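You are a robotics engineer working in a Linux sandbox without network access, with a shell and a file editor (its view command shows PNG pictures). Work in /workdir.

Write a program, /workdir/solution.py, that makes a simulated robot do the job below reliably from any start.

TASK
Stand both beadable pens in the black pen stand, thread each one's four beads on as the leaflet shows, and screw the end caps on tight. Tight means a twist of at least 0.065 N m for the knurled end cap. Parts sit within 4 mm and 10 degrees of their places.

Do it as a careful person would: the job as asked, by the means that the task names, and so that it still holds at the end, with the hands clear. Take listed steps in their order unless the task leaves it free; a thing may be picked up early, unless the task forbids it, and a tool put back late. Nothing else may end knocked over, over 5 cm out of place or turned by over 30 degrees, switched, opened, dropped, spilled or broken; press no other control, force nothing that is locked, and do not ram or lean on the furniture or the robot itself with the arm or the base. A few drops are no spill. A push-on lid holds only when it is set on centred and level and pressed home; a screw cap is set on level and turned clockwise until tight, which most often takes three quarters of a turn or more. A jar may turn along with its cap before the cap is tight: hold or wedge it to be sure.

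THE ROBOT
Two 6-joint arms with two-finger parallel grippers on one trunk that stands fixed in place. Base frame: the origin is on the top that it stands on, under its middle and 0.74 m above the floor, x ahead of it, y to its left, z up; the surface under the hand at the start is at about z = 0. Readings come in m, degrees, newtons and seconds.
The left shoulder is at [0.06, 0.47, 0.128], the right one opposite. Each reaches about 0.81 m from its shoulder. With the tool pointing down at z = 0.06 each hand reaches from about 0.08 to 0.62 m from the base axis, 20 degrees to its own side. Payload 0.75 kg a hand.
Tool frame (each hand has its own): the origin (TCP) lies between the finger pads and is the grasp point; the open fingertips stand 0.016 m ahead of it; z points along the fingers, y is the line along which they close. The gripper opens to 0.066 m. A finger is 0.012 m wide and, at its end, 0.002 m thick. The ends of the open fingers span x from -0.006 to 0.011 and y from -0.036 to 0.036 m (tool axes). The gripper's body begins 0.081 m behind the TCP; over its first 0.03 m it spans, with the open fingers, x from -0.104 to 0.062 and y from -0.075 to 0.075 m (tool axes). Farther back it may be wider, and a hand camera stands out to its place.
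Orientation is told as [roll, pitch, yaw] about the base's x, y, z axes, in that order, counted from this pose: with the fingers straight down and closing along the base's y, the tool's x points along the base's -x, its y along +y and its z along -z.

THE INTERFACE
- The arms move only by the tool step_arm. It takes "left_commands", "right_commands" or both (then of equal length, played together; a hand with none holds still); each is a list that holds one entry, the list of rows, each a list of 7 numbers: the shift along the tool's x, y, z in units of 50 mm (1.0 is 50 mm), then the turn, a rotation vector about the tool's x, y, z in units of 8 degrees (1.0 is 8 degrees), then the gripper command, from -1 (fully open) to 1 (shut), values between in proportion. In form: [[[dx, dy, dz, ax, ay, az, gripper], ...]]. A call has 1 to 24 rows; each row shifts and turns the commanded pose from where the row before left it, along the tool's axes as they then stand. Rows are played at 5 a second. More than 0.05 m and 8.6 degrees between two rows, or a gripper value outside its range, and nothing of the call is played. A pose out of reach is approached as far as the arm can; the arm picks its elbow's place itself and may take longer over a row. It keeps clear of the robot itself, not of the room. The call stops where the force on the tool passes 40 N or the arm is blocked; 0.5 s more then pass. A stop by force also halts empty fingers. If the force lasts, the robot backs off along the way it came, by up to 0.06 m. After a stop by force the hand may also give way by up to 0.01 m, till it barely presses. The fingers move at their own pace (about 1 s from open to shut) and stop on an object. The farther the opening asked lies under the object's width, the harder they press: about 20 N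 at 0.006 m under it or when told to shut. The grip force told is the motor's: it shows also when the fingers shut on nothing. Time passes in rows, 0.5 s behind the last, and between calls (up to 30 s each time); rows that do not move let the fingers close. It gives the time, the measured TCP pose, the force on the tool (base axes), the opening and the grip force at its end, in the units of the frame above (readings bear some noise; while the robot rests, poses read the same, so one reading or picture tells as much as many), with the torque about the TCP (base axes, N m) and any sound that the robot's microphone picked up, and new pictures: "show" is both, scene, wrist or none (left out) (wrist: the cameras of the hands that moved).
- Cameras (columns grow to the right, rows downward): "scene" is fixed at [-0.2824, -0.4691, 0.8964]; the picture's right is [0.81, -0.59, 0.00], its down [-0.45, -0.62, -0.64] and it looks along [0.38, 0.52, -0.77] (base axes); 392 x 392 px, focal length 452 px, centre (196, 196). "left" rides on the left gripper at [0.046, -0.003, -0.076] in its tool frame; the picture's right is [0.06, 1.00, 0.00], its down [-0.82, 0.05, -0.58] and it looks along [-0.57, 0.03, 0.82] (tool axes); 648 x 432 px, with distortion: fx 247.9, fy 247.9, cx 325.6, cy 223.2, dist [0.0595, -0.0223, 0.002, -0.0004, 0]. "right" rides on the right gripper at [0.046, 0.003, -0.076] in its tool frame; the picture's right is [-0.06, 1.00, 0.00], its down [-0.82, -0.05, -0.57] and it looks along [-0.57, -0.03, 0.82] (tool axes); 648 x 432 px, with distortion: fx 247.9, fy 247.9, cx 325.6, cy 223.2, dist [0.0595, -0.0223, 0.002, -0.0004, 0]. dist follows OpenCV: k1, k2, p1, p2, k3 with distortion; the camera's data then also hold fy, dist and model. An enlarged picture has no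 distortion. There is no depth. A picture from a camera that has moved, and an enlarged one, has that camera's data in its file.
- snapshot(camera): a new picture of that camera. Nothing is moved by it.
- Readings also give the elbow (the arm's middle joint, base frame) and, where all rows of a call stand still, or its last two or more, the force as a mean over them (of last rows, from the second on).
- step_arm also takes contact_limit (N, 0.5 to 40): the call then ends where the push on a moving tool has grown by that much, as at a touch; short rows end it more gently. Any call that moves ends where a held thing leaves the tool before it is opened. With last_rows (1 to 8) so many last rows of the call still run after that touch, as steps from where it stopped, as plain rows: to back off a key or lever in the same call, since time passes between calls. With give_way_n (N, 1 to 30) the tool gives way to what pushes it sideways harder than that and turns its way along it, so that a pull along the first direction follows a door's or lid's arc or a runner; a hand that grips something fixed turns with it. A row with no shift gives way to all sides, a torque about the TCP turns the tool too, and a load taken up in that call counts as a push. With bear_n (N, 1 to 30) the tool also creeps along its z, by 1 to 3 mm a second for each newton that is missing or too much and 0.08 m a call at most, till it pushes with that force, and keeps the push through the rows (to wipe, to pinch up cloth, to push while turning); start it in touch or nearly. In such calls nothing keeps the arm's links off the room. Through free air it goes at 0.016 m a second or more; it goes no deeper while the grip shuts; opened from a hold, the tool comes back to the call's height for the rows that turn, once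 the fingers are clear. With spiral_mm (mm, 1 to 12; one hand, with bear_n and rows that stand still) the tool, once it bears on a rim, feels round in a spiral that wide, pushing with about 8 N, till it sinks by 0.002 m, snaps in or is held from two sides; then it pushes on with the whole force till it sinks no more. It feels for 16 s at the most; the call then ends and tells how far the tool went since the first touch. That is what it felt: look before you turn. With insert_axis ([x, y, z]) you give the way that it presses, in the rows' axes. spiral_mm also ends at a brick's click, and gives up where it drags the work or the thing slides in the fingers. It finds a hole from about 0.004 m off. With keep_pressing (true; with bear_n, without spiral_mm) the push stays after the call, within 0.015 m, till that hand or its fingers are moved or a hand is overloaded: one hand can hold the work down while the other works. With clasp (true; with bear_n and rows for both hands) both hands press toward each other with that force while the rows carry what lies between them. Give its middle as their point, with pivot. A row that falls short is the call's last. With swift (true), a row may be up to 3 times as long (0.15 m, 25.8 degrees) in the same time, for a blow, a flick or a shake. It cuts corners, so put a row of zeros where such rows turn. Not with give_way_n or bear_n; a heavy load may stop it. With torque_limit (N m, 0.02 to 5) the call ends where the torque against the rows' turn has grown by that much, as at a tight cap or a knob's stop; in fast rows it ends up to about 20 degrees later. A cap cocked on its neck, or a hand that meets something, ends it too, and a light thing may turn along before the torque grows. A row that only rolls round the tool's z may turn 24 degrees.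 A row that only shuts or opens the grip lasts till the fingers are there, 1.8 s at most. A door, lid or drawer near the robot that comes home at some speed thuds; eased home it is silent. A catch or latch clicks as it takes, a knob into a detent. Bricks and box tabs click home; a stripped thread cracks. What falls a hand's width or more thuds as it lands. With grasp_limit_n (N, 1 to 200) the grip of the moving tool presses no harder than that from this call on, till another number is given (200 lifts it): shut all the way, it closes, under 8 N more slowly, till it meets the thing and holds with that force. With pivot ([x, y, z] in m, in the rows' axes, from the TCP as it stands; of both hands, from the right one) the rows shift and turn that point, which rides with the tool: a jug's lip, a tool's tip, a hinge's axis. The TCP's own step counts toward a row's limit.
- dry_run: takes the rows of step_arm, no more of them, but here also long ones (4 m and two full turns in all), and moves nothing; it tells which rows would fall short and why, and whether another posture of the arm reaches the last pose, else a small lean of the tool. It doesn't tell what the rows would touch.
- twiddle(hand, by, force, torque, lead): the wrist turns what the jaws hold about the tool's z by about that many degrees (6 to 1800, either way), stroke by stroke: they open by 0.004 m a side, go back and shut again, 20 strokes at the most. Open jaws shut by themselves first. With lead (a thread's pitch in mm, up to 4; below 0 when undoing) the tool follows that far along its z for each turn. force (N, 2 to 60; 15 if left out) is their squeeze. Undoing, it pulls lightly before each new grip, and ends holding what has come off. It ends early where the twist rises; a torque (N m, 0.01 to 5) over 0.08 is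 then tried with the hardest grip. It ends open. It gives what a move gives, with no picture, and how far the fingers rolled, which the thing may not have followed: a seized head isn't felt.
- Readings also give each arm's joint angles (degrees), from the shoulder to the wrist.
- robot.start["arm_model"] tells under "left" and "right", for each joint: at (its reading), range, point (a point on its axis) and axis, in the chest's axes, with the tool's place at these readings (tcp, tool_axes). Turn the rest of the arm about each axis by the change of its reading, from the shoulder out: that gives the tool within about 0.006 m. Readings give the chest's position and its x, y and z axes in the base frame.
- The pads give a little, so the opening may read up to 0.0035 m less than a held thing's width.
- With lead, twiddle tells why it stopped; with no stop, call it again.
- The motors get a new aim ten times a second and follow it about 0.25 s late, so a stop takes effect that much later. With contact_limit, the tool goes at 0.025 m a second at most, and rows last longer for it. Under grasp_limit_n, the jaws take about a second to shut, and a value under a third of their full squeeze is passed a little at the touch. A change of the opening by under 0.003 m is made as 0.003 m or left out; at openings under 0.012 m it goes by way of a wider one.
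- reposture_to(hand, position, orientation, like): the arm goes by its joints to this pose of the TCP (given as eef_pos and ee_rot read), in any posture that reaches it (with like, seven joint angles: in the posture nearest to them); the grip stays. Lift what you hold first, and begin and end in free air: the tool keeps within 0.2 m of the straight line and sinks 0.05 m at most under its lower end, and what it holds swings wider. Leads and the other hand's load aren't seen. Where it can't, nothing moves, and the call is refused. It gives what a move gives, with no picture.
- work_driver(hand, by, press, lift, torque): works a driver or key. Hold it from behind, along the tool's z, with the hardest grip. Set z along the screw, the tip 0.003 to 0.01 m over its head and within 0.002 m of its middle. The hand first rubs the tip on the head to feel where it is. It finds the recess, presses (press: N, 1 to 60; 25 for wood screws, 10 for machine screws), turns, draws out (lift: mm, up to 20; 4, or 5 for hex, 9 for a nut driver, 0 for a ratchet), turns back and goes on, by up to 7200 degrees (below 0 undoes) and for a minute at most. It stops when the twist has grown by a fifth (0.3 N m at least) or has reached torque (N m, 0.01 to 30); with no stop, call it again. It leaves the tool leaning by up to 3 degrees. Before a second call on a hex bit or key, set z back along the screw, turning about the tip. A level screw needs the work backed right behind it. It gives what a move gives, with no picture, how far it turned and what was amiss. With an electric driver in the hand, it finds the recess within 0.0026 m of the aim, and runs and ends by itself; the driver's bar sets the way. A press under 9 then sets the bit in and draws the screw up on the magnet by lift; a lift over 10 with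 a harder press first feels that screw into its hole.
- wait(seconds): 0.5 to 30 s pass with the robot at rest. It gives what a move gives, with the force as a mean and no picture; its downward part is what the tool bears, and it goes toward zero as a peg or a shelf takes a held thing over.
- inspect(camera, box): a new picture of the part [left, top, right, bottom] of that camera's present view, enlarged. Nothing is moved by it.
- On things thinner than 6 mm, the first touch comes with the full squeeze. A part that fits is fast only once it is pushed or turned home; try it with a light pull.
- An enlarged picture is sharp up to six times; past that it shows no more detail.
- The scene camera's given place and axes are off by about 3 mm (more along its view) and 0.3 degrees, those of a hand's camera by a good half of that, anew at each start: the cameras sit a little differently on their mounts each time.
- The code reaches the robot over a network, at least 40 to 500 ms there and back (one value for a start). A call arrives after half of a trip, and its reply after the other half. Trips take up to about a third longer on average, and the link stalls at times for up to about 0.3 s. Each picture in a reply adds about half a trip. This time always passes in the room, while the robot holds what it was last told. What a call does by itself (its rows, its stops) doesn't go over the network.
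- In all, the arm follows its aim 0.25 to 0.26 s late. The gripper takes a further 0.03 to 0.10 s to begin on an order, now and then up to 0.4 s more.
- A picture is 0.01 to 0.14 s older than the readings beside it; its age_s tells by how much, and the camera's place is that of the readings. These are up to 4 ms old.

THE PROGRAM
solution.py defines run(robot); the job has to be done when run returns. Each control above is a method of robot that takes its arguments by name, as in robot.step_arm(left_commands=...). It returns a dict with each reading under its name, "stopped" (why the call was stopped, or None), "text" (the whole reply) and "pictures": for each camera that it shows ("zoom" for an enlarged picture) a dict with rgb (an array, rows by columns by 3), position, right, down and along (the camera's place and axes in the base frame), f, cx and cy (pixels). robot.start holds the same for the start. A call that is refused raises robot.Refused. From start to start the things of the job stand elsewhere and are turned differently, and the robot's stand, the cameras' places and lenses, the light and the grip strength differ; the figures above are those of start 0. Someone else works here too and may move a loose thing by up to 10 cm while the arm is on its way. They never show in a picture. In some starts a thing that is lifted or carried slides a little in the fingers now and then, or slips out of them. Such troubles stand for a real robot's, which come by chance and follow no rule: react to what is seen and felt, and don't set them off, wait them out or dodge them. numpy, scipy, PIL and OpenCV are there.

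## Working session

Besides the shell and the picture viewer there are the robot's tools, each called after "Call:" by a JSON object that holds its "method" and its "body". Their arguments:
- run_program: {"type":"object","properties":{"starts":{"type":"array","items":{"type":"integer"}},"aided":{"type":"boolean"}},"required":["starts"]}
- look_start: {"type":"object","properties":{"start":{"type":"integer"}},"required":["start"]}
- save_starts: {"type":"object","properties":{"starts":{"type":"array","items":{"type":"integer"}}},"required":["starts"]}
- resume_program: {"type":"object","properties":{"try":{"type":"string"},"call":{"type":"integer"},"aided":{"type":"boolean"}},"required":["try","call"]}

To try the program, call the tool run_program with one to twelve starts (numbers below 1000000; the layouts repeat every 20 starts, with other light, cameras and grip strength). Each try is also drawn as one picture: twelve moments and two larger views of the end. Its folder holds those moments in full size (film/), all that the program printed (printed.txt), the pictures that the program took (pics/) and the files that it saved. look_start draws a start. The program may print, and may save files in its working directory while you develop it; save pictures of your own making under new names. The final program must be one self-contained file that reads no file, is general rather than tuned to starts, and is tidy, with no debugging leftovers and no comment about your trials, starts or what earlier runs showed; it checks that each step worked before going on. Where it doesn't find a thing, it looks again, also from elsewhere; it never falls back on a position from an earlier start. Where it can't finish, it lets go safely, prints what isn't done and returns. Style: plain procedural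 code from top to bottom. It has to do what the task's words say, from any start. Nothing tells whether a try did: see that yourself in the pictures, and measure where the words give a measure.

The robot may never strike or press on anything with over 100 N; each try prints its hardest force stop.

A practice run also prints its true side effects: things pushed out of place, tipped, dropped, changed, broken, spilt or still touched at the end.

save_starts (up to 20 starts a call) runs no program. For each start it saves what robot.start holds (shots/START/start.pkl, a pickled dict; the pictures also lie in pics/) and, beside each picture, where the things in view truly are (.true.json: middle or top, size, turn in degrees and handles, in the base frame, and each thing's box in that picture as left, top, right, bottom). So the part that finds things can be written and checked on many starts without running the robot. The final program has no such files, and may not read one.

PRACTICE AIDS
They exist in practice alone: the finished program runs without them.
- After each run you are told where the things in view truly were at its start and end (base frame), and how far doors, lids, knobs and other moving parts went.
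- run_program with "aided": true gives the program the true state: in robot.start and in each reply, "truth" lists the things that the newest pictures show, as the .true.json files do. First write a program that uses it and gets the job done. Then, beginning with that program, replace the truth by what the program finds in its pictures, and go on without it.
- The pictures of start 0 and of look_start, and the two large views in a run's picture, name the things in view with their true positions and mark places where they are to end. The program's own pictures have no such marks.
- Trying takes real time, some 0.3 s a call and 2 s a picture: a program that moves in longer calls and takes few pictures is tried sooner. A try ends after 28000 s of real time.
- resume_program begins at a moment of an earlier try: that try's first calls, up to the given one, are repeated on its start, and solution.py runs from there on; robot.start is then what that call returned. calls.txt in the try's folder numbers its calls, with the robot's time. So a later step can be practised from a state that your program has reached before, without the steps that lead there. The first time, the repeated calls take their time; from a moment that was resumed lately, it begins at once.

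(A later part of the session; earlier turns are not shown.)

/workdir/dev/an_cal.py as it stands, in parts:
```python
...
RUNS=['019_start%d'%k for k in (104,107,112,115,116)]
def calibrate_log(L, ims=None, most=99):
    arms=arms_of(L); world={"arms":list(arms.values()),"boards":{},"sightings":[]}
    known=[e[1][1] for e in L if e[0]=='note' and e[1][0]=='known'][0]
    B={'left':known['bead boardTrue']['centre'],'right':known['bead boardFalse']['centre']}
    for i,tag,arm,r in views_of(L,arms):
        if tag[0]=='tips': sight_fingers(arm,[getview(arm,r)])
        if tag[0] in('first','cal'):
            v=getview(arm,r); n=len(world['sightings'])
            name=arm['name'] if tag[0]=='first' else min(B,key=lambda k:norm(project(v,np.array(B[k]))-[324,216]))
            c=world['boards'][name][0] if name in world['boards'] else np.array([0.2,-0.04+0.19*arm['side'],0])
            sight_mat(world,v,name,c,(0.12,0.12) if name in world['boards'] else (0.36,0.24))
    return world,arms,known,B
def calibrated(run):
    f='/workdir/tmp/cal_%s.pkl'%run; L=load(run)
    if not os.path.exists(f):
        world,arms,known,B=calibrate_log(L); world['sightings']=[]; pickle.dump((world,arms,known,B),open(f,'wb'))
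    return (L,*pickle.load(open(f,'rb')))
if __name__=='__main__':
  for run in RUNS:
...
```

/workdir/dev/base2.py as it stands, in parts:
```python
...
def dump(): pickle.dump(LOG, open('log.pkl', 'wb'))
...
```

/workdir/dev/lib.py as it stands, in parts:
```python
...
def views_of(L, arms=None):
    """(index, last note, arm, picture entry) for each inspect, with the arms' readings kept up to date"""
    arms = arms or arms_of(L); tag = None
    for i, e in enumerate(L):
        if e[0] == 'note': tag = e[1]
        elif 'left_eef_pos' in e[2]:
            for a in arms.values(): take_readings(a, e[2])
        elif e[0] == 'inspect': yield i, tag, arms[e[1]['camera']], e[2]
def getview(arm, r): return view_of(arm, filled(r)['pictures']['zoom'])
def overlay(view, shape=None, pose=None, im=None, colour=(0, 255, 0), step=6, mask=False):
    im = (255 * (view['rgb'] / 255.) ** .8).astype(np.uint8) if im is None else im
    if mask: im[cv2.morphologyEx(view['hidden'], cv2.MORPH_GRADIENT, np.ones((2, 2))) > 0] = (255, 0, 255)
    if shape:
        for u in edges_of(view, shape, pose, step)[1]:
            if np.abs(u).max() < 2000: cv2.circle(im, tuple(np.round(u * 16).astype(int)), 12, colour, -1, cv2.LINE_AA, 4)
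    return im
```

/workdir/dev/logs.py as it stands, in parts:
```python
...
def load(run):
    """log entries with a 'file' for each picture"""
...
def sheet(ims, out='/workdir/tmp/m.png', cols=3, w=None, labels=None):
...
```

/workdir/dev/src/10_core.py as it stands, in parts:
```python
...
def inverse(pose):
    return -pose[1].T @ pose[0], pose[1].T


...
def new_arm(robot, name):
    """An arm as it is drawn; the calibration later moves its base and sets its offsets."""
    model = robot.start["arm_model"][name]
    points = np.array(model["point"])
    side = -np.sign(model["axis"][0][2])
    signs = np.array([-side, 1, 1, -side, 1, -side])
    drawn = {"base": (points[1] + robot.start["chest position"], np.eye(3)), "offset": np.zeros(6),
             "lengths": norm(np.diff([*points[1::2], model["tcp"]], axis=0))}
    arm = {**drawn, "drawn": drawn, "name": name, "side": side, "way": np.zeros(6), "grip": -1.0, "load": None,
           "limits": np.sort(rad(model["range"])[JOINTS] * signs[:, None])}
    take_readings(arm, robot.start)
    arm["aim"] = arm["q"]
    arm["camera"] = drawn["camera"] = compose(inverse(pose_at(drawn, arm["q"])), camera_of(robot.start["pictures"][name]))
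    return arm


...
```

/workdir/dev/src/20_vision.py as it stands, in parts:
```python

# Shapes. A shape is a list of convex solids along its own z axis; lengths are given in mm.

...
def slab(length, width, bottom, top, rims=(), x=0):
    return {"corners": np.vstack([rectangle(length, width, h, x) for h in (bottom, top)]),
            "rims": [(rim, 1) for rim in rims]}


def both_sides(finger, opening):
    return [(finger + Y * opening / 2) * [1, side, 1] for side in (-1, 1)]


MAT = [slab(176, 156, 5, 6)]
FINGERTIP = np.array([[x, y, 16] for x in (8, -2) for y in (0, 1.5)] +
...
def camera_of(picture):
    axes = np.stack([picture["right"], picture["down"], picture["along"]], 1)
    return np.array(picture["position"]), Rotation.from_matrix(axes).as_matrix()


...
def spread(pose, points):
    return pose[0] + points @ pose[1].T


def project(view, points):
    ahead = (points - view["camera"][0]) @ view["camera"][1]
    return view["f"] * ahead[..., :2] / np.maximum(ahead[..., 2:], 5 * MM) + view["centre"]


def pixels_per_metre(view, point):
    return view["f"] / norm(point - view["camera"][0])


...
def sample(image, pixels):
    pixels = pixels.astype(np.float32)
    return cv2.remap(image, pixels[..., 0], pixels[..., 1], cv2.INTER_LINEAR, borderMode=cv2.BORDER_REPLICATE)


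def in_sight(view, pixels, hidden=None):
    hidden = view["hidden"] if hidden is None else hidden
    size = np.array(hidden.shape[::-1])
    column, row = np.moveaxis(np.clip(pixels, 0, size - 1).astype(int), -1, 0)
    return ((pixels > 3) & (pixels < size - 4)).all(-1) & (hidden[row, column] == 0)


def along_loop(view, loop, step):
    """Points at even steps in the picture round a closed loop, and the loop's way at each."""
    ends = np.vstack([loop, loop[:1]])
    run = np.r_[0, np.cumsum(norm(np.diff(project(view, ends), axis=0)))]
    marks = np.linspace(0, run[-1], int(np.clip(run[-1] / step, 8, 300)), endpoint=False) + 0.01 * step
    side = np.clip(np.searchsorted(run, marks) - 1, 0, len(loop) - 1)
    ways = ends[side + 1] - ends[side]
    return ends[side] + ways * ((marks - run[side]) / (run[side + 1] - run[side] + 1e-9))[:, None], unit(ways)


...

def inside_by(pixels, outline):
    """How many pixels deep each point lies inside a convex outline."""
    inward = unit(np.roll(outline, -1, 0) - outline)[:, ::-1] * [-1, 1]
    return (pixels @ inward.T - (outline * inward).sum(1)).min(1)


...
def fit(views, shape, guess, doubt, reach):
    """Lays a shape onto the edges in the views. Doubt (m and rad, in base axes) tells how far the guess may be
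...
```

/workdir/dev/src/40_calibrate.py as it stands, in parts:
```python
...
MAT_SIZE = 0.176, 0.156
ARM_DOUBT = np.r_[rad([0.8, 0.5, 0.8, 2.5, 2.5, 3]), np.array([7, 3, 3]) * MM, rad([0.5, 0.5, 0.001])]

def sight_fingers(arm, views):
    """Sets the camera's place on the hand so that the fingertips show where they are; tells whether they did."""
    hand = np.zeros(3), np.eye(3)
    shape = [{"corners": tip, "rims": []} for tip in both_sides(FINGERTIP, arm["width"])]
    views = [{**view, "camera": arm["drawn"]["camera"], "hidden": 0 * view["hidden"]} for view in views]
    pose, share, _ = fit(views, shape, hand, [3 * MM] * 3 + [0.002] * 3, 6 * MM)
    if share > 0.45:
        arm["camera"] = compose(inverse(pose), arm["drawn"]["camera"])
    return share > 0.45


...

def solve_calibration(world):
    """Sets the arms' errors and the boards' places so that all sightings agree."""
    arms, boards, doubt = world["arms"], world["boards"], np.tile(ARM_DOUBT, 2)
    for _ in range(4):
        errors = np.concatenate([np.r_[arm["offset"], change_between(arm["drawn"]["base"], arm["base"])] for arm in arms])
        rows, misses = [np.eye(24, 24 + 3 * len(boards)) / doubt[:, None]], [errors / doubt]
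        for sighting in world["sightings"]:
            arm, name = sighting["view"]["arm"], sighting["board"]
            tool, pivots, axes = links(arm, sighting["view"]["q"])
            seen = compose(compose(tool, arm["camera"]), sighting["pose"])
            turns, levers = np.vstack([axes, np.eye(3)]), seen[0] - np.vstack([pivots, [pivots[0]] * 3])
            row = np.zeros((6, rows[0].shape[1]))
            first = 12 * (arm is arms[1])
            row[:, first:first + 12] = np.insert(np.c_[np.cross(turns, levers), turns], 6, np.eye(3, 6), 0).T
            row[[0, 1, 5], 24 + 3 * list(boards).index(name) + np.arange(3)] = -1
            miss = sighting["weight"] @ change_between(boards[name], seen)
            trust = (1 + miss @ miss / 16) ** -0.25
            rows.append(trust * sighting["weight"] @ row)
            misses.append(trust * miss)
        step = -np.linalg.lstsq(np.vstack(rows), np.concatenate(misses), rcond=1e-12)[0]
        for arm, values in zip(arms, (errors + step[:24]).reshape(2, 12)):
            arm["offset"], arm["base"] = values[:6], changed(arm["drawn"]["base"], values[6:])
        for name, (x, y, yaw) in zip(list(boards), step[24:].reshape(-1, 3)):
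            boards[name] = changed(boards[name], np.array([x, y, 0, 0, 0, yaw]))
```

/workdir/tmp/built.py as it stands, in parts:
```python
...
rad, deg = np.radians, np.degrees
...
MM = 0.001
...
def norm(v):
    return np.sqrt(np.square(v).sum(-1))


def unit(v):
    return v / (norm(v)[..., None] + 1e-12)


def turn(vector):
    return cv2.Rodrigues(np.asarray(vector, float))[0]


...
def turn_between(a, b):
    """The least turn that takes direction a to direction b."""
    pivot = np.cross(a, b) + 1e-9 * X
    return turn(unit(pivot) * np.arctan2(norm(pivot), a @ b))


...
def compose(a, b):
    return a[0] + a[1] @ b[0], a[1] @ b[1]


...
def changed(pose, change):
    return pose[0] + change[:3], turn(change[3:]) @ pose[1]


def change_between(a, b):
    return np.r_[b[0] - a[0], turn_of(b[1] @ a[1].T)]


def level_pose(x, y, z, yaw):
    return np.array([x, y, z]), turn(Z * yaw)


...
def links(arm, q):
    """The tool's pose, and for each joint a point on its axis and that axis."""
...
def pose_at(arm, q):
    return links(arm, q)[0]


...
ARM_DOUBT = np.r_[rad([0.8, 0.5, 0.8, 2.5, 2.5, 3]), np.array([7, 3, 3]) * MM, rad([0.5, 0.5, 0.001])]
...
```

```bash
cd /workdir/dev; cat > an_model2.py <<'E'
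from an_cal import *
from scipy.optimize import least_squares
if not os.path.exists('/workdir/tmp/sight2.pkl'):
    D=[]
    for run in RUNS:
        L=load(run); world,arms,known,B=calibrate_log(L); S=[]
        for s in world['sightings']:
            v=s['view']; n=v['arm']['name']
            if S and S[-1]['arm']==n and norm(S[-1]['q']-v['q'])<.01: continue
            S.append(dict(arm=n,q=v['q'],pose=s['pose'],weight=s['weight'],board=s['board']))
        D.append((run,arms,S,B))
    pickle.dump(D,open('/workdir/tmp/sight2.pkl','wb'))
D=pickle.load(open('/workdir/tmp/sight2.pkl','rb'))
def wj(arm,q):
    (p, R), pivots, axes = links(arm, q)
    centres = np.array([pivots[1:3].mean(0), pivots[2:4].mean(0), p - R @ [0.012, 0, 0.11]])
    newtons = np.array([[0, 0, 0], [8, 7, 8], [0, 7, 8], [0, 0, 8], [0, 0, 8], [0, 0, 8]])
    return (np.cross(newtons @ centres - newtons.sum(1)[:, None] * pivots, -Z) * axes).sum(1)
def solve(arm,S,B,terms):
    S=[s for s in S if s['arm']==arm['name']]; W=[wj(arm,s['q']) for s in S]
    pri={'off':ARM_DOUBT[:6],'base':ARM_DOUBT[6:],'rot':rad([.2]*2),'tr':np.full(3,2*MM),'len':np.full(3,2*MM),'scale':np.array([.005]),'flex':rad([1e-6,.08,.15,.4,.4,1e-6]),'asp':np.array([.003])}
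    keys=['off','base']+terms; sig=np.concatenate([pri[k] for k in keys]); cuts=np.cumsum([len(pri[k]) for k in keys])[:-1]
    def res(x,raw=False):
        P=dict(zip(keys,np.split(x*sig,cuts))); out=[]; a=dict(arm); g=lambda k,n:P.get(k,np.zeros(n))
        a['offset']=P['off']; a['base']=changed(arm['drawn']['base'],P['base']); a['lengths']=arm['lengths']+g('len',3)
        cam=compose((g('tr',3),turn(np.r_[g('rot',2),0])),arm['camera'])
        for s,w in zip(S,W):
            c=compose(pose_at(a,s['q']+w*g('flex',6)),cam); seen=compose(c,s['pose'])
            seen=(c[0]+(seen[0]-c[0])*(1+g('scale',1)[0]),seen[1])
            d=change_between(level_pose(*B[s['board']][:2],0,0),seen); out.append(d if raw else s['weight']@d)
        return (np.array(out),P) if raw else np.r_[np.concatenate(out),x]
    r=least_squares(res,np.zeros(len(sig)),loss='soft_l1',f_scale=3,max_nfev=15)
    d,P=res(r.x,True); return 2*r.cost+np.linalg.slogdet(r.jac.T@r.jac)[1],d,P,S
for terms in eval(sys.argv[1]):
    out=[solve(a,S,B,terms) for run,arms,S,B in D for a in arms.values()]; d=np.vstack([o[1] for o in out])
    print(terms,round(sum(o[0] for o in out)),np.array([o[0] for o in out]).round(),'rms',d[:,:3].std(0)*1000,deg(d[:,3:].std(0)))
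    for k in terms: v=np.array([o[2][k] for o in out])*(57.3 if k in('rot','flex') else 1000); print('   ',k,v.mean(0),v.std(0))
E
python an_model2.py "[[],['rot'],['tr'],['rot','tr'],['rot','scale'],['rot','len'],['rot','flex'],['rot','tr','len','flex','scale']]"
```

```text
[] 1708 [108. 167. 149. 132. 327. 214. 148. 140. 173. 150.] rms [1.09 1.37 0.94] [0.38 0.26 0.13]
['rot'] 1349 [ 98. 171. 111. 135. 156. 141. 130. 131. 135. 141.] rms [0.66 0.98 0.85] [0.34 0.27 0.12]
    rot [0.06 0.11] [0.13 0.22]
['tr'] 1367 [ 90. 175. 111. 135. 169. 148. 125. 135. 137. 142.] rms [0.62 0.89 0.82] [0.38 0.26 0.1 ]
    tr [ 0.51 -0.31  0.67] [1.11 0.87 0.83]
['rot', 'tr'] 1344 [ 91. 173. 112. 137. 147. 138. 128. 136. 138. 144.] rms [0.62 0.88 0.82] [0.33 0.24 0.09]
    rot [0.05 0.07] [0.07 0.15]
    tr [ 0.23 -0.07  0.46] [0.7  0.88 0.68]
['rot', 'scale'] 1352 [ 96. 173. 113. 131. 156. 144. 132. 132. 131. 142.] rms [0.65 0.91 0.86] [0.34 0.27 0.12]
    rot [0.06 0.11] [0.13 0.2 ]
    scale [-0.18] [2.12]
['rot', 'len'] 1371 [101. 174. 116. 128. 161. 140. 136. 128. 141. 146.] rms [0.64 0.83 0.8 ] [0.35 0.27 0.11]
    rot [0.06 0.1 ] [0.13 0.22]
    len [0.37 0.59 0.77] [0.82 0.64 1.18]
['rot', 'flex'] 1393 [105. 175. 116. 137. 161. 145. 136. 135. 139. 145.] rms [0.62 0.88 0.87] [0.35 0.27 0.11]
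    rot [0.06 0.12] [0.13 0.22]
    flex [ 0.    0.01 -0.03 -0.02 -0.02  0.  ] [0.   0.02 0.07 0.22 0.1  0.  ]
['rot', 'tr', 'len', 'flex', 'scale'] 1399 [103. 183. 120. 134. 155. 139. 137. 134. 142. 152.] rms [0.54 0.72 0.73] [0.33 0.23 0.09]
    rot [0.05 0.09] [0.07 0.15]
    tr [ 0.01 -0.12  0.47] [0.76 0.89 0.3 ]
    len [0.43 0.84 0.47] [0.88 1.1  0.3 ]
    flex [ 0.    0.02 -0.03  0.03  0.05  0.  ] [0.   0.02 0.08 0.15 0.11 0.  ]
    scale [-0.35] [3.32]
```

```bash
cd /workdir/dev; python - <<'E'
s=open('src/40_calibrate.py').read()
s=s.replace('ARM_DOUBT = np.r_[rad([0.8, 0.5, 0.8, 2.5, 2.5, 3]), np.array([7, 3, 3]) * MM, rad([0.5, 0.5, 0.001])]',
'''# How far off these may be: the six joints' readings, the base's place and turn, the camera's turn about the TCP.
ARM_DOUBT = np.r_[rad([0.8, 0.5, 0.8, 2.5, 2.5, 3]), np.array([7, 3, 3]) * MM, rad([0.5, 0.5, 0.001, 0.25, 0.25, 0.001])]''')
s=s.replace('arm["camera"] = compose(inverse(pose), arm["drawn"]["camera"])','arm["camera"] = arm["mount"] = compose(inverse(pose), arm["drawn"]["camera"])')
a=s.index('def solve_calibration')
s=s[:a]+'''def solve_calibration(world):
    """Sets the arms' errors and the boards' places so that all sightings agree."""
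    arms, boards, doubt = world["arms"], world["boards"], np.tile(ARM_DOUBT, 2)
    for _ in range(4):
        errors = np.concatenate([arm["errors"] for arm in arms])
        rows, misses = [np.eye(30, 30 + 3 * len(boards)) / doubt[:, None]], [errors / doubt]
        for sighting in world["sightings"]:
            arm, name = sighting["view"]["arm"], sighting["board"]
            tool, pivots, axes = links(arm, sighting["view"]["q"])
            seen = compose(compose(tool, arm["camera"]), sighting["pose"])
            axes = np.vstack([axes, np.eye(3), tool[1].T])
            sweeps = np.cross(axes, seen[0] - np.vstack([pivots, [pivots[0]] * 3, [tool[0]] * 3]))
            row, first = np.zeros((6, rows[0].shape[1])), 15 * (arm is arms[1])
            row[:, first:first + 15] = np.insert(np.c_[sweeps, axes], 6, np.eye(3, 6), 0).T
            row[[0, 1, 5], 30 + 3 * list(boards).index(name) + np.arange(3)] = -1
            miss = sighting["weight"] @ change_between(boards[name], seen)
            trust = (1 + miss @ miss / 16) ** -0.25
            rows.append(trust * sighting["weight"] @ row)
            misses.append(trust * miss)
        step = -np.linalg.lstsq(np.vstack(rows), np.concatenate(misses), rcond=1e-12)[0]
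        for arm, values in zip(arms, (errors + step[:30]).reshape(2, 15)):
            arm.update(errors=values, offset=values[:6], base=changed(arm["drawn"]["base"], values[6:12]),
                       camera=compose((np.zeros(3), turn(values[12:])), arm["mount"]))
        for name, (x, y, yaw) in zip(list(boards), step[30:].reshape(-1, 3)):
            boards[name] = changed(boards[name], np.array([x, y, 0, 0, 0, yaw]))
'''
open('src/40_calibrate.py','w').write(s)
s=open('src/10_core.py').read()
s=s.replace('''    arm["camera"] = drawn["camera"] = compose(inverse(pose_at(drawn, arm["q"])), camera_of(robot.start["pictures"][name]))
''','''    drawn["camera"] = compose(inverse(pose_at(drawn, arm["q"])), camera_of(robot.start["pictures"][name]))
    arm["camera"] = arm["mount"] = drawn["camera"]
''').replace('''           "limits": np.sort(''','''           "errors": np.zeros(15), "limits": np.sort(''')
open('src/10_core.py','w').write(s)
E
python an_cal.py; cat > an_show.py <<'E'
from an_cal import *
run,kind=sys.argv[1:3]
L,world,arms,known,B=calibrated(run); ims=[]; labs=[]
for i,tag,arm,r in views_of(L,arms):
    if tag[0]==kind:
        v=getview(arm,r); im=overlay(v)
        if kind!='survey':
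            u=np.clip(project(v,np.array(tag[2]['centre'])),[170,170],[648-170,432-170]).astype(int); im=im[u[1]-170:u[1]+170,u[0]-170:u[0]+170]; labs.append(f"{tag[1][:14]} t{tag[2]['tilt']}")
        else: labs.append(i)
        ims.append(im)
sheet(ims,cols=3 if kind=='survey' else 7,w=432 if kind=='survey' else 185,labels=labs)
E
python an_show.py 019_start107 survey
```

```text
019_start104 26 rms [0.53 0.64 0.74] [0.3  0.26 0.08] [(array([-6.92, -1.93]), np.float64(-0.16)), (array([-8.14, -1.57]), np.float64(-0.18))]
   [-0.6  -0.36 -0.19  1.4   1.43  5.45] [-1.23 -1.7  -0.92] [-0.08  0.42 -0.  ]
   [ 0.36 -0.73 -0.03 -1.89  3.3   0.15] [1.23 1.7  1.04] [-0.75  0.36  0.  ]
019_start107 25 rms [0.56 1.07 0.67] [0.31 0.16 0.06] [(array([-1.43, -0.78]), np.float64(0.05)), (array([-2.34,  0.05]), np.float64(0.06))]
   [-0.56 -0.11  0.02  1.33 -0.02  1.55] [-2.19 -2.1   0.89] [ 0.16 -0.18 -0.  ]
   [ 0.11 -0.05  0.02 -0.14  1.27  2.52] [2.19 2.1  1.54] [-0.32 -0.11  0.  ]
019_start112 26 rms [0.55 0.8  0.75] [0.36 0.22 0.16] [(array([6.55, 1.35]), np.float64(0.55)), (array([9.6 , 2.12]), np.float64(0.57))]
   [-0.58  0.19  0.17  3.61 -2.08  4.33] [-1.64 -0.72  1.12] [ 0.24 -0.26 -0.  ]
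   [ 0.23 -0.02 -0.01  0.74 -2.82  0.39] [1.64 0.72 2.29] [-0.26 -0.11  0.  ]
019_start115 26 rms [1.03 1.1  1.24] [0.36 0.34 0.18] [(array([ 5.81, -5.47]), np.float64(-0.73)), (array([ 1.99, -5.15]), np.float64(-0.7))]
   [-0.1  -0.15 -0.07 -1.26 -1.53 -1.6 ] [ 1.31 -2.15  1.96] [ 0.26  0.   -0.  ]
   [ 0.39  0.02  0.2  -3.53 -0.52 -0.72] [-1.31  2.15  0.99] [-0.64 -0.46  0.  ]
019_start116 24 rms [0.48 0.82 0.86] [0.36 0.33 0.09] [(array([-3.59, -0.76]), np.float64(0.16)), (array([-2.71, -0.31]), np.float64(0.18))]
   [-0.25 -0.24 -0.34  0.9   2.23  3.01] [ 2.59 -1.88  3.  ] [ 0.37  0.23 -0.  ]
   [ 0.82  0.37  0.04 -2.25  0.06 -0.95] [-2.59  1.88  0.61] [-0.28 -0.55  0.  ]
```

View /workdir/tmp/m.png

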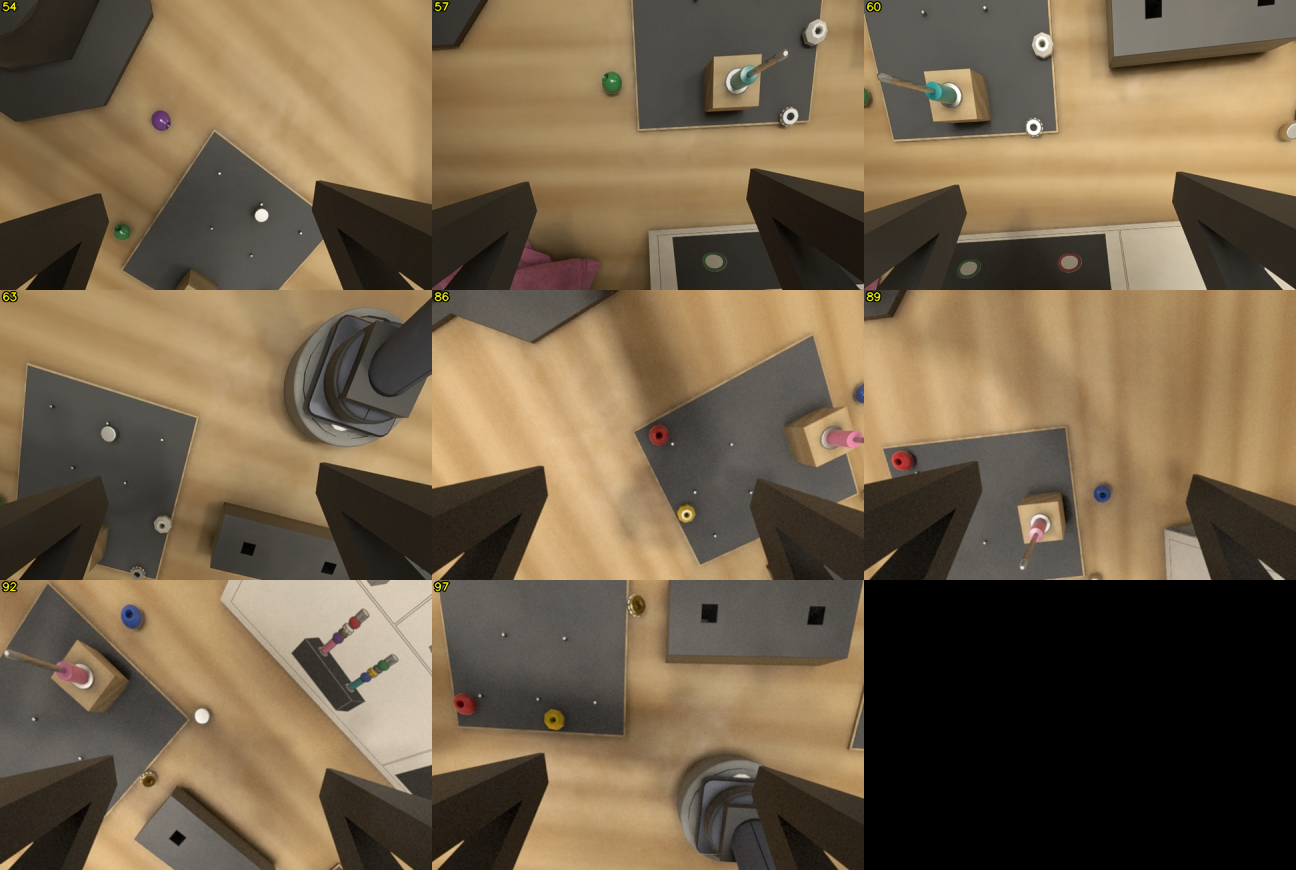

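```bash
cd /workdir/dev; cat > an_show.py <<'E'
from an_cal import *
kind,words=sys.argv[1:3]; ims=[]; labs=[]
for run in RUNS:
  L,world,arms,known,B=calibrated(run)
  for i,tag,arm,r in views_of(L,arms):
    if tag[0] in kind.split(',') and any(w in tag[1] for w in words.split(',')):
        v=getview(arm,r); im=overlay(v); c=np.array(tag[2]['centre']); h=int(min(215,pixels_per_metre(v,c)*.021))
        u=np.clip(project(v,c),[h,h],[648-h,432-h]).astype(int); im=im[u[1]-h:u[1]+h,u[0]-h:u[0]+h]; labs.append(f"{run[-3:]} {i} {tag[1][:6]} t{tag[2]['tilt']} {pixels_per_metre(v,c)/1000:.1f}")
        ims.append(im)
sheet(ims,cols=9,w=144,labels=labs)
E
python an_show.py far,near cap,spacer
```

```text
(no output)
```

View /workdir/tmp/m.png

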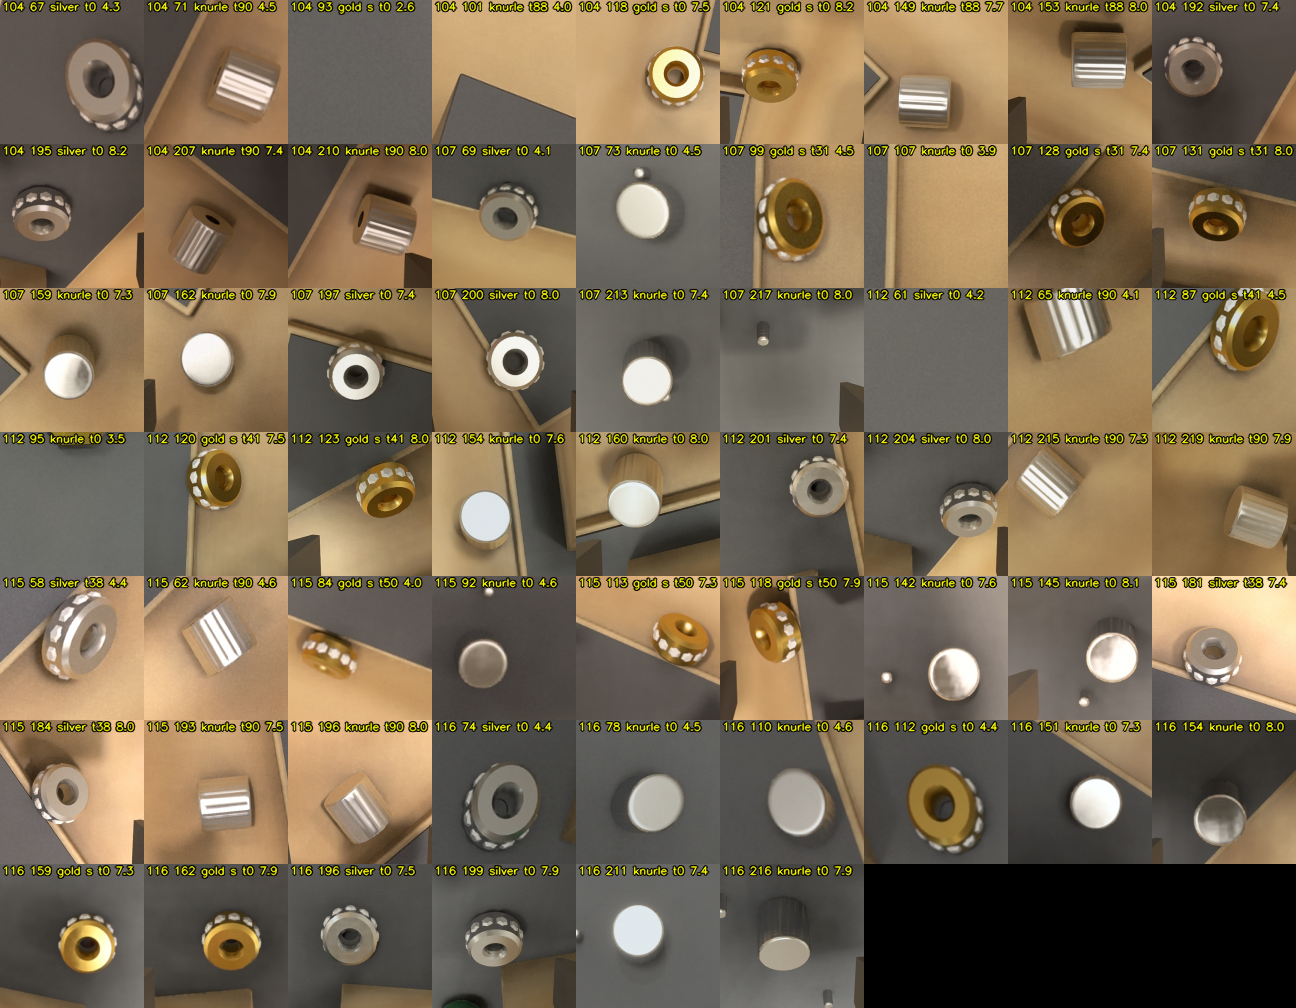

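```bash
cd /workdir/dev; python an_show.py near faceted,green,purple
```

```text
(no output)
```

View /workdir/tmp/m.png

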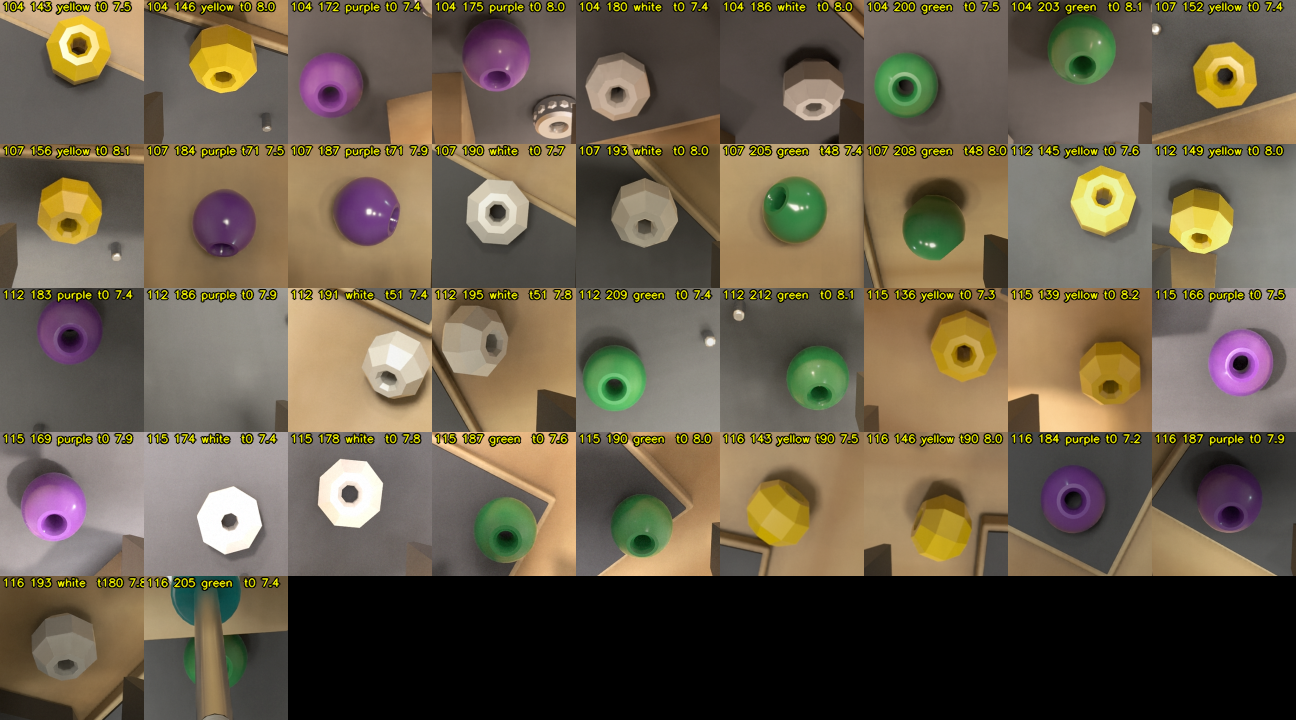

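```bash
cd /workdir/dev; rm -f ../tmp/cal_*.pkl; python - <<'E'
s=open('src/20_vision.py').read()
a=s.index('# Shapes.'); b=s.index('def both_sides')
s=s[:a]+'''# Shapes, given in mm. A shape is a list of convex solids along its own z axis. Each has corners, which give its
# outline, and faces, whose borders show as edges from the side that sees them run anticlockwise.

def ring(radius, height, sides):
    angles = (np.arange(sides) + 0.5) * 2 * np.pi / sides
    return np.c_[radius * np.cos(angles), radius * np.sin(angles), np.full(sides, height)] * MM


def solid(corners, faces=()):
    normals = [np.cross(face[1] - face[0], face[2] - face[1]) for face in faces]
    borders = [[a, b, normal] for face, normal in zip(faces, normals) for a, b in zip(face, np.roll(face, -1, 0))]
    return {"corners": np.vstack(corners), "borders": np.reshape(borders, (-1, 3, 3))}


def facets(rings):
    return [np.array([low[k - 1], low[k], high[k], high[k - 1]]) for low, high in zip(rings, rings[1:]) for k in range(len(low))]


def lathe(profile, top=(), bottom=(), sides=32):
    """A turned solid from (radius, height) pairs, with circles of the given radii on its ends."""
    rings = [ring(r, h, sides) for r, h in profile]
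    ends = [ring(r, profile[-1][1], sides) for r in top] + [ring(r, profile[0][1], sides)[::-1] for r in bottom]
    return solid(rings, ends + (facets(rings) if sides < 12 else []))


def rectangle(length, width, height, x=0, y=0):
    return (np.array([[1, 1, 0], [-1, 1, 0], [-1, -1, 0], [1, -1, 0]]) * [length, width, 0] / 2 + [x, y, height]) * MM


'''+s[b:]
s=s.replace('MAT = [slab(176, 156, 5, 6)]','''MAT = [solid([rectangle(176, 156, 5), rectangle(176, 156, 6)])]
SHAPES = {
    "round": [lathe([(9 * np.cos(a), 9 * np.sin(a)) for a in np.linspace(-1.095, 1.095, 13)], (4.1, 2.9), (4.1, 2.9))],
    "faceted": [lathe([(4.1, -7), (9, -2.8), (9, 2.8), (4.1, 7)], (2.9,), (2.9,), 8)],
    "spacer": [lathe([(5.7, -4), (7, -2.6), (7.3, 0), (7, 2.6), (5.7, 4)], (5.7, 2.9), (5.7, 2.9))],
    "cap": [lathe([(6.4, -7), (7, -6.4), (7, 6.4), (6.4, 7)], (6.4,), (6.4, 2.8))],
}''')
a=s.index('def along_loop'); b=s.index('def inside_by')
s=s[:a]+'''def along_lines(view, starts, ends, step):
    """Points at even steps in the picture along straight lines, with their pixels and the normals there."""
    ways = project(view, ends) - project(view, starts)
    run = np.r_[0, np.cumsum(np.minimum(norm(ways), 100 * step))]
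    marks = np.arange(0.3 * step, run[-1], step)
    line = np.searchsorted(run, marks) - 1
    points = starts[line] + (ends - starts)[line] * ((marks - run[line]) / np.diff(run)[line])[:, None]
    return points, project(view, points), unit(ways[line, ::-1]) * [1, -1]


def edges_of(view, shape, pose, step):
    """Where the shape's edges should show: points, their pixels and the normals there."""
    eye = (view["camera"][0] - pose[0]) @ pose[1]
    found, nearer = [], []
    for part in sorted(shape, key=lambda part: abs(part["corners"][:, 2].mean() - eye[2])):
        corners, borders = spread(pose, part["corners"]), part["borders"]
        pixels = project(view, corners).astype(np.float32)
        order = cv2.convexHull(pixels, returnPoints=False)[:, 0]
        borders = borders[((eye - borders[:, 0]) * borders[:, 2]).sum(1) > 0]
        outer = along_lines(view, corners[order], corners[np.roll(order, 1)], step)
        inner = along_lines(view, spread(pose, borders[:, 0]), spread(pose, borders[:, 1]), step)
        for edges, keep in ((outer, np.ones(len(outer[0]), bool)), (inner, inside_by(inner[1], pixels[order]) > 1)):
            for outline in nearer:
                keep &= inside_by(edges[1], outline) < -1
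            found.append([values[keep] for values in edges])
        nearer.append(pixels[order])
    return [np.vstack(values) for values in zip(*found)]


'''+s[b:]
s+='''

# Small parts seen from near by

PATCH_SCALE, PATCH_HALF, PATCH_PLAY = 4000, 64, 16


def patch_of(view, point):
    """The view turned to look straight at the point, at a fixed scale, with the way of its edges at each pixel
    as a complex number of twice their normal's angle."""
    p, R = view["camera"]
    patch = {"camera": (p, turn_between(R[:, 2], unit(point - p)) @ R), "f": PATCH_SCALE * norm(point - p), "centre": PATCH_HALF}
    steps = (np.arange(2 * PATCH_HALF + 1) - PATCH_HALF) / PATCH_SCALE
    pixels = project(view, point + np.stack(np.meshgrid(steps, steps), -1) @ patch["camera"][1][:, :2].T)
    blur = max(0.5, 0.5 * pixels_per_metre(view, point) / PATCH_SCALE)
    patch["rgb"] = sample(cv2.GaussianBlur(view["rgb"].astype(np.float32), (0, 0), blur), pixels)
    patch["seen"] = in_sight(view, pixels)
    down, right = np.gradient(cv2.GaussianBlur(20 * np.sqrt(patch["rgb"]), (0, 0), 0.7), axis=(0, 1))
    energy = cv2.GaussianBlur((down ** 2 + right ** 2).mean(-1), (0, 0), 1.5)
    ways = ((right + 1j * down) ** 2).mean(-1) / (energy + 3.0) * patch["seen"]
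    patch["ways"] = cv2.GaussianBlur(ways.real, (0, 0), 0.8) + 1j * cv2.GaussianBlur(ways.imag, (0, 0), 0.8)
    return patch


def match_shape(patch, shape, turns):
    """For each turn of the shape, how well its edges match the patch, and where its middle then lies."""
    p, R = patch["camera"]
    middle = p + R[:, 2] * patch["f"] / PATCH_SCALE
    windows = np.lib.stride_tricks.sliding_window_view(patch["ways"], (2 * PATCH_PLAY + 1,) * 2)
    scores, places = [], []
    for turned in turns:
        _, pixels, normals = edges_of(patch, shape, (middle, turned), 3)
        column, row = np.round(pixels - PATCH_PLAY).astype(int).T
        match = np.tensordot((normals @ [1, -1j]).astype(np.complex64) ** 2, windows[row, column], 1).real
        best = np.array(np.unravel_index(match.argmax(), match.shape))
        scores.append(match.max() - 0.15 * patch["seen"][row + best[0], column + best[1]].sum())
        places.append(middle + R[:, :2] @ (best[::-1] - PATCH_PLAY) / PATCH_SCALE)
    return np.array(scores), np.array(places)
'''
open('src/20_vision.py','w').write(s)
s=open('src/40_calibrate.py').read()
s=s.replace('[{"corners": tip, "rims": []} for tip','[solid([tip]) for tip')
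open('src/40_calibrate.py','w').write(s)
E
cat > an_parts.py <<'E'
from an_cal import *
def form_of(n): return 'cap' if 'cap' in n else n.split()[1]
def truth_point(world,B,c):
    n='left' if c[1]>B['left'][1]-.19 else 'right'
    return spread(world['boards'][n],np.array(c)-np.r_[B[n][:2],0])
def cases(kinds=('near',)):
    for run in RUNS:
        L,world,arms,known,B=calibrated(run); G={}
        for i,tag,arm,r in views_of(L,arms):
            if tag[0] in kinds: G.setdefault(tag[1],(tag[2],[]))[1].append(getview(arm,r))
        for key,(t,vs) in G.items():
            if (run[-3:],key) in(('107','knurled end capFalse'),('112','purple round bead')): vs=vs[:-1]
            if (run[-3:],key)==('116','green round bead'): continue
            yield run[-3:],key,t,truth_point(world,B,t['centre']),vs
if __name__=='__main__':
    ims=[];labs=[]
    for run,key,t,c,vs in cases():
        if t['tilt'] or run not in sys.argv[1]: continue
        f=form_of(key); sh=SHAPES[f]; turns=[turn(Z*rad(a)) for a in (range(0,45,5) if f=='faceted' else [0])]
        for v in vs[-1:]:
            sc,pl=match_shape(patch_of(v,c),sh,turns); k=sc.argmax()
            pose,share,info=fit([v],sh,(pl[k],turns[k]),[2*MM]*3+[.002,.002,.1],1*MM)
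            ray=unit(c-v['camera'][0]); print(run,key,sc.max().round(),round(share,2),(pose[0]-c)*1000,'depth',round((pose[0]-c)@ray*1000,1))
            u=project(v,pose[0]); big=dict(v,f=v['f']*2,centre=(v['centre']-u)*2+160); big['rgb']=cv2.warpAffine(v['rgb'],np.array([[2,0,160-2*u[0]],[0,2,160-2*u[1]]]),(320,320),flags=cv2.INTER_CUBIC)
            ims.append(overlay(big,sh,pose,step=9,colour=(0,255,255))); labs.append(run+key[:8])
    sheet(ims[:16],cols=4,labels=labs)
E
python an_parts.py 104,107
```

```text
104 gold spacer bead 41.0 0.39 [0.19 1.67 1.78] depth -2.4
104 red round bead 119.0 0.69 [-0.51 -1.28  1.22] depth -0.7
104 blue round bead 126.0 0.74 [ 0.43 -1.66  0.98] depth -0.9
104 yellow faceted bead 150.0 0.5 [-0.51  0.7   1.78] depth -1.4
104 purple round bead 93.0 0.55 [-0.41 -0.08  1.98] depth -1.7
104 white faceted bead 98.0 0.45 [1.66 0.41 3.25] depth -2.9
104 silver spacer bead 43.0 0.34 [-0.38 -0.69  1.3 ] depth -0.5
104 green round bead 102.0 0.58 [ 0.34 -0.51  2.09] depth -1.7
107 red round bead 103.0 0.64 [-0.02 -0.56  1.42] depth -1.4
107 yellow faceted bead 166.0 0.51 [-1.12  0.04  1.8 ] depth -2.1
107 knurled end capTrue 95.0 0.61 [-1.23  0.19 -1.6 ] depth 1.5
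107 white faceted bead 140.0 0.5 [0.2  0.53 2.07] depth -1.8
107 silver spacer bead 77.0 0.41 [0.44 1.28 2.87] depth -2.8
107 knurled end capFalse 100.0 0.78 [-0.44  0.59  1.71] depth -1.5
```

View /workdir/tmp/m.png

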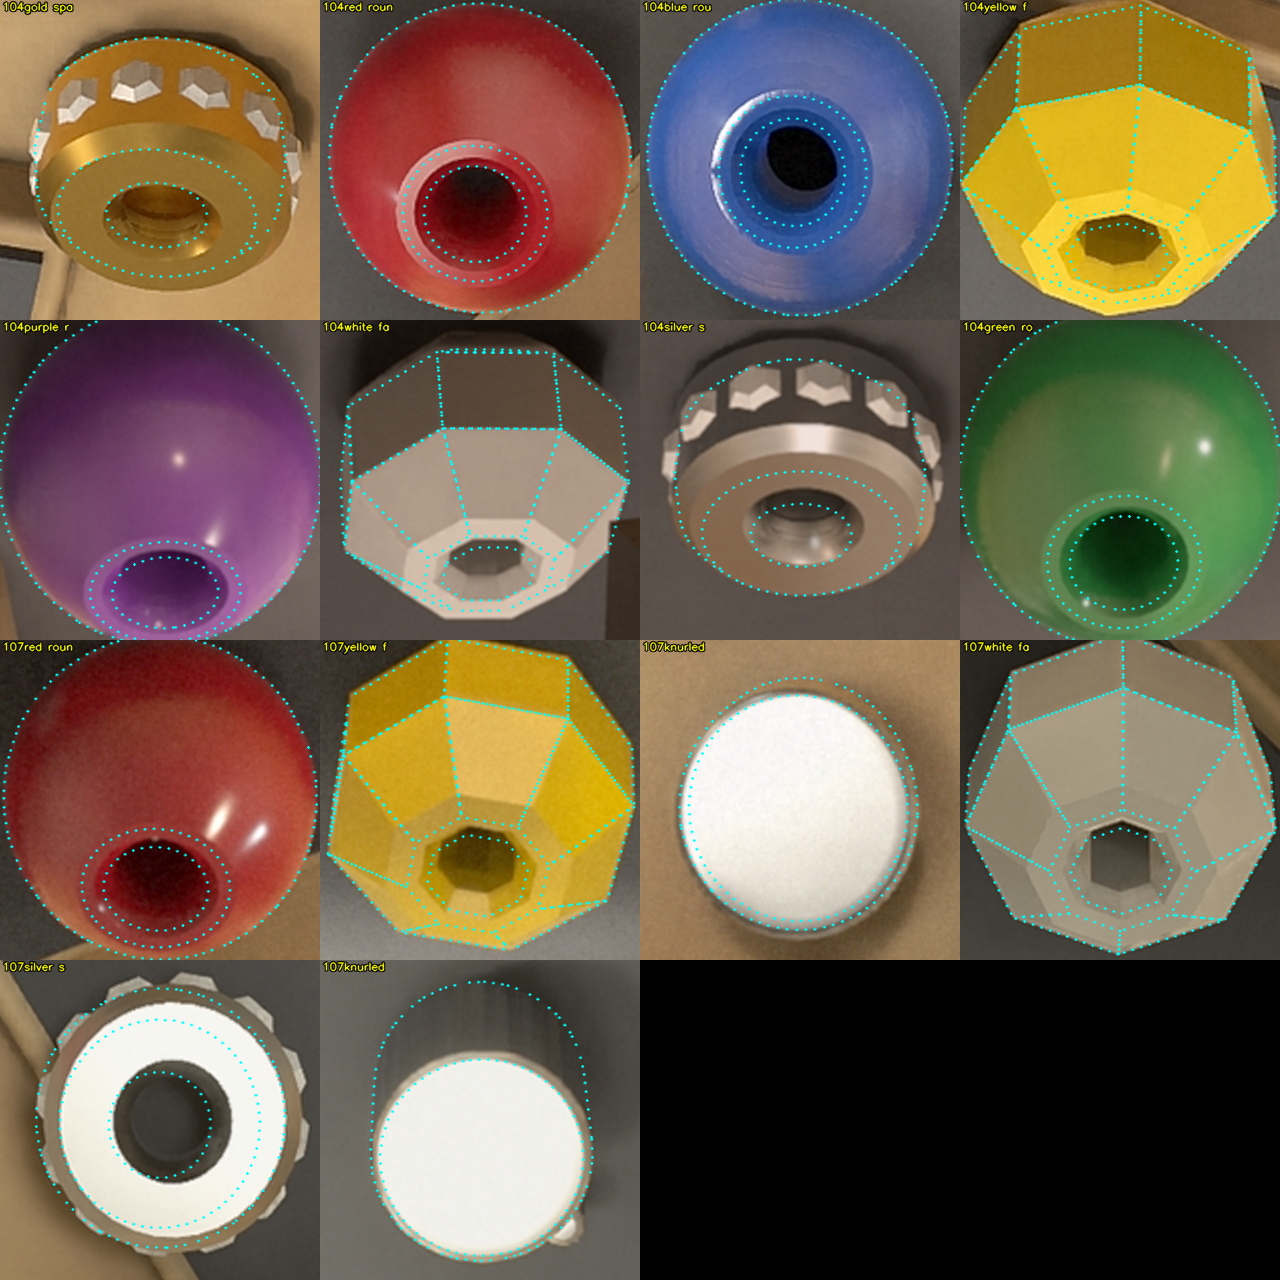

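```bash
cd /workdir/dev; cat > an_dims.py <<'E'
from an_parts import *
C=[c for c in cases() if c[2]['tilt'] in(0,180)]
def mk(f,p):
    if f=='round': a=np.arcsin(p[1]/p[0]); return [lathe([(p[0]*np.cos(a),p[0]*np.sin(a)) for a in np.linspace(-a,a,13)],(p[2],p[3]),(p[2],p[3]))]
    if f=='faceted': return [lathe([(p[0],-p[3]),(9,-p[1]),(9,p[1]),(p[0],p[3])],(p[2],),(p[2],),8)]
    if f=='spacer': return [lathe([(p[0],-4),(p[3],-p[1]),(p[3],p[1]),(p[0],4)],(p[0],p[2]),(p[0],p[2]))]
    if f=='cap': return [lathe([(p[0],-7),(7,-p[1]),(7,p[1]),(p[0],7)],(p[0],),(p[0],2.8))]
P0={'round':[9,8,4.2,3.3],'faceted':[5,2.8,3.3,7],'spacer':[6.5,3,3.3,7.5],'cap':[6.5,6.5]}
for f,p in P0.items():
    V=[]
    for run,key,t,c,vs in C:
        if form_of(key)!=f: continue
        turns=[turn(Z*rad(a)) for a in (range(0,45,5) if f=='faceted' else [0])]
        v=vs[-1]; sc,pl=match_shape(patch_of(v,c),mk(f,p),turns); k=sc.argmax(); V.append((v,(pl[k],turns[k]),c))
    V=V[:10]
    def ev(p): o=[fit([v],mk(f,p),g,[3*MM]*3+[.002,.002,.1],.6*MM) for v,g,c in V]; return np.mean([x[1] for x in o]),o
    best=ev(p)[0]
    for step in (.15,.07):
        for j in range(f=='round',len(p)):
            for sg in(1,-1):
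                while True:
                    q=list(p); q[j]+=sg*step; s=ev(q)[0]
                    if s>best+.003: best,p=s,q
                    else: break
    d=np.array([(x[0][0]-c)@unit(c-v['camera'][0]) for x,(v,g,c) in zip(ev(p)[1],V)])*1000
    print(f,np.array(p),round(best,2),'depth',d.round(1),d.mean().round(2))
E
time python an_dims.py
```

```text
round [9.   8.09 4.5  3.45] 0.93 depth [-0.6 -0.9 -1.5 -1.5 -1.3 -1.5 -0.5 -0.7 -1.3 -1.7] -1.15
faceted [5.45 2.95 3.37 7.  ] 0.87 depth [-1.3 -2.6 -1.9 -1.6 -1.  -1.6 -1.8 -1.9] -1.7
spacer [6.5  2.85 3.45 7.5 ] 0.88 depth [-1.2 -2.  -1.  -1.9 -2.5 -2.1] -1.77
cap [6.5  6.35] 0.68 depth [-0.4 -0.5 -2.  -0.5 -1.8  0.2] -0.84
real	0m12.325s
user	0m12.115s
sys	0m1.051s
```

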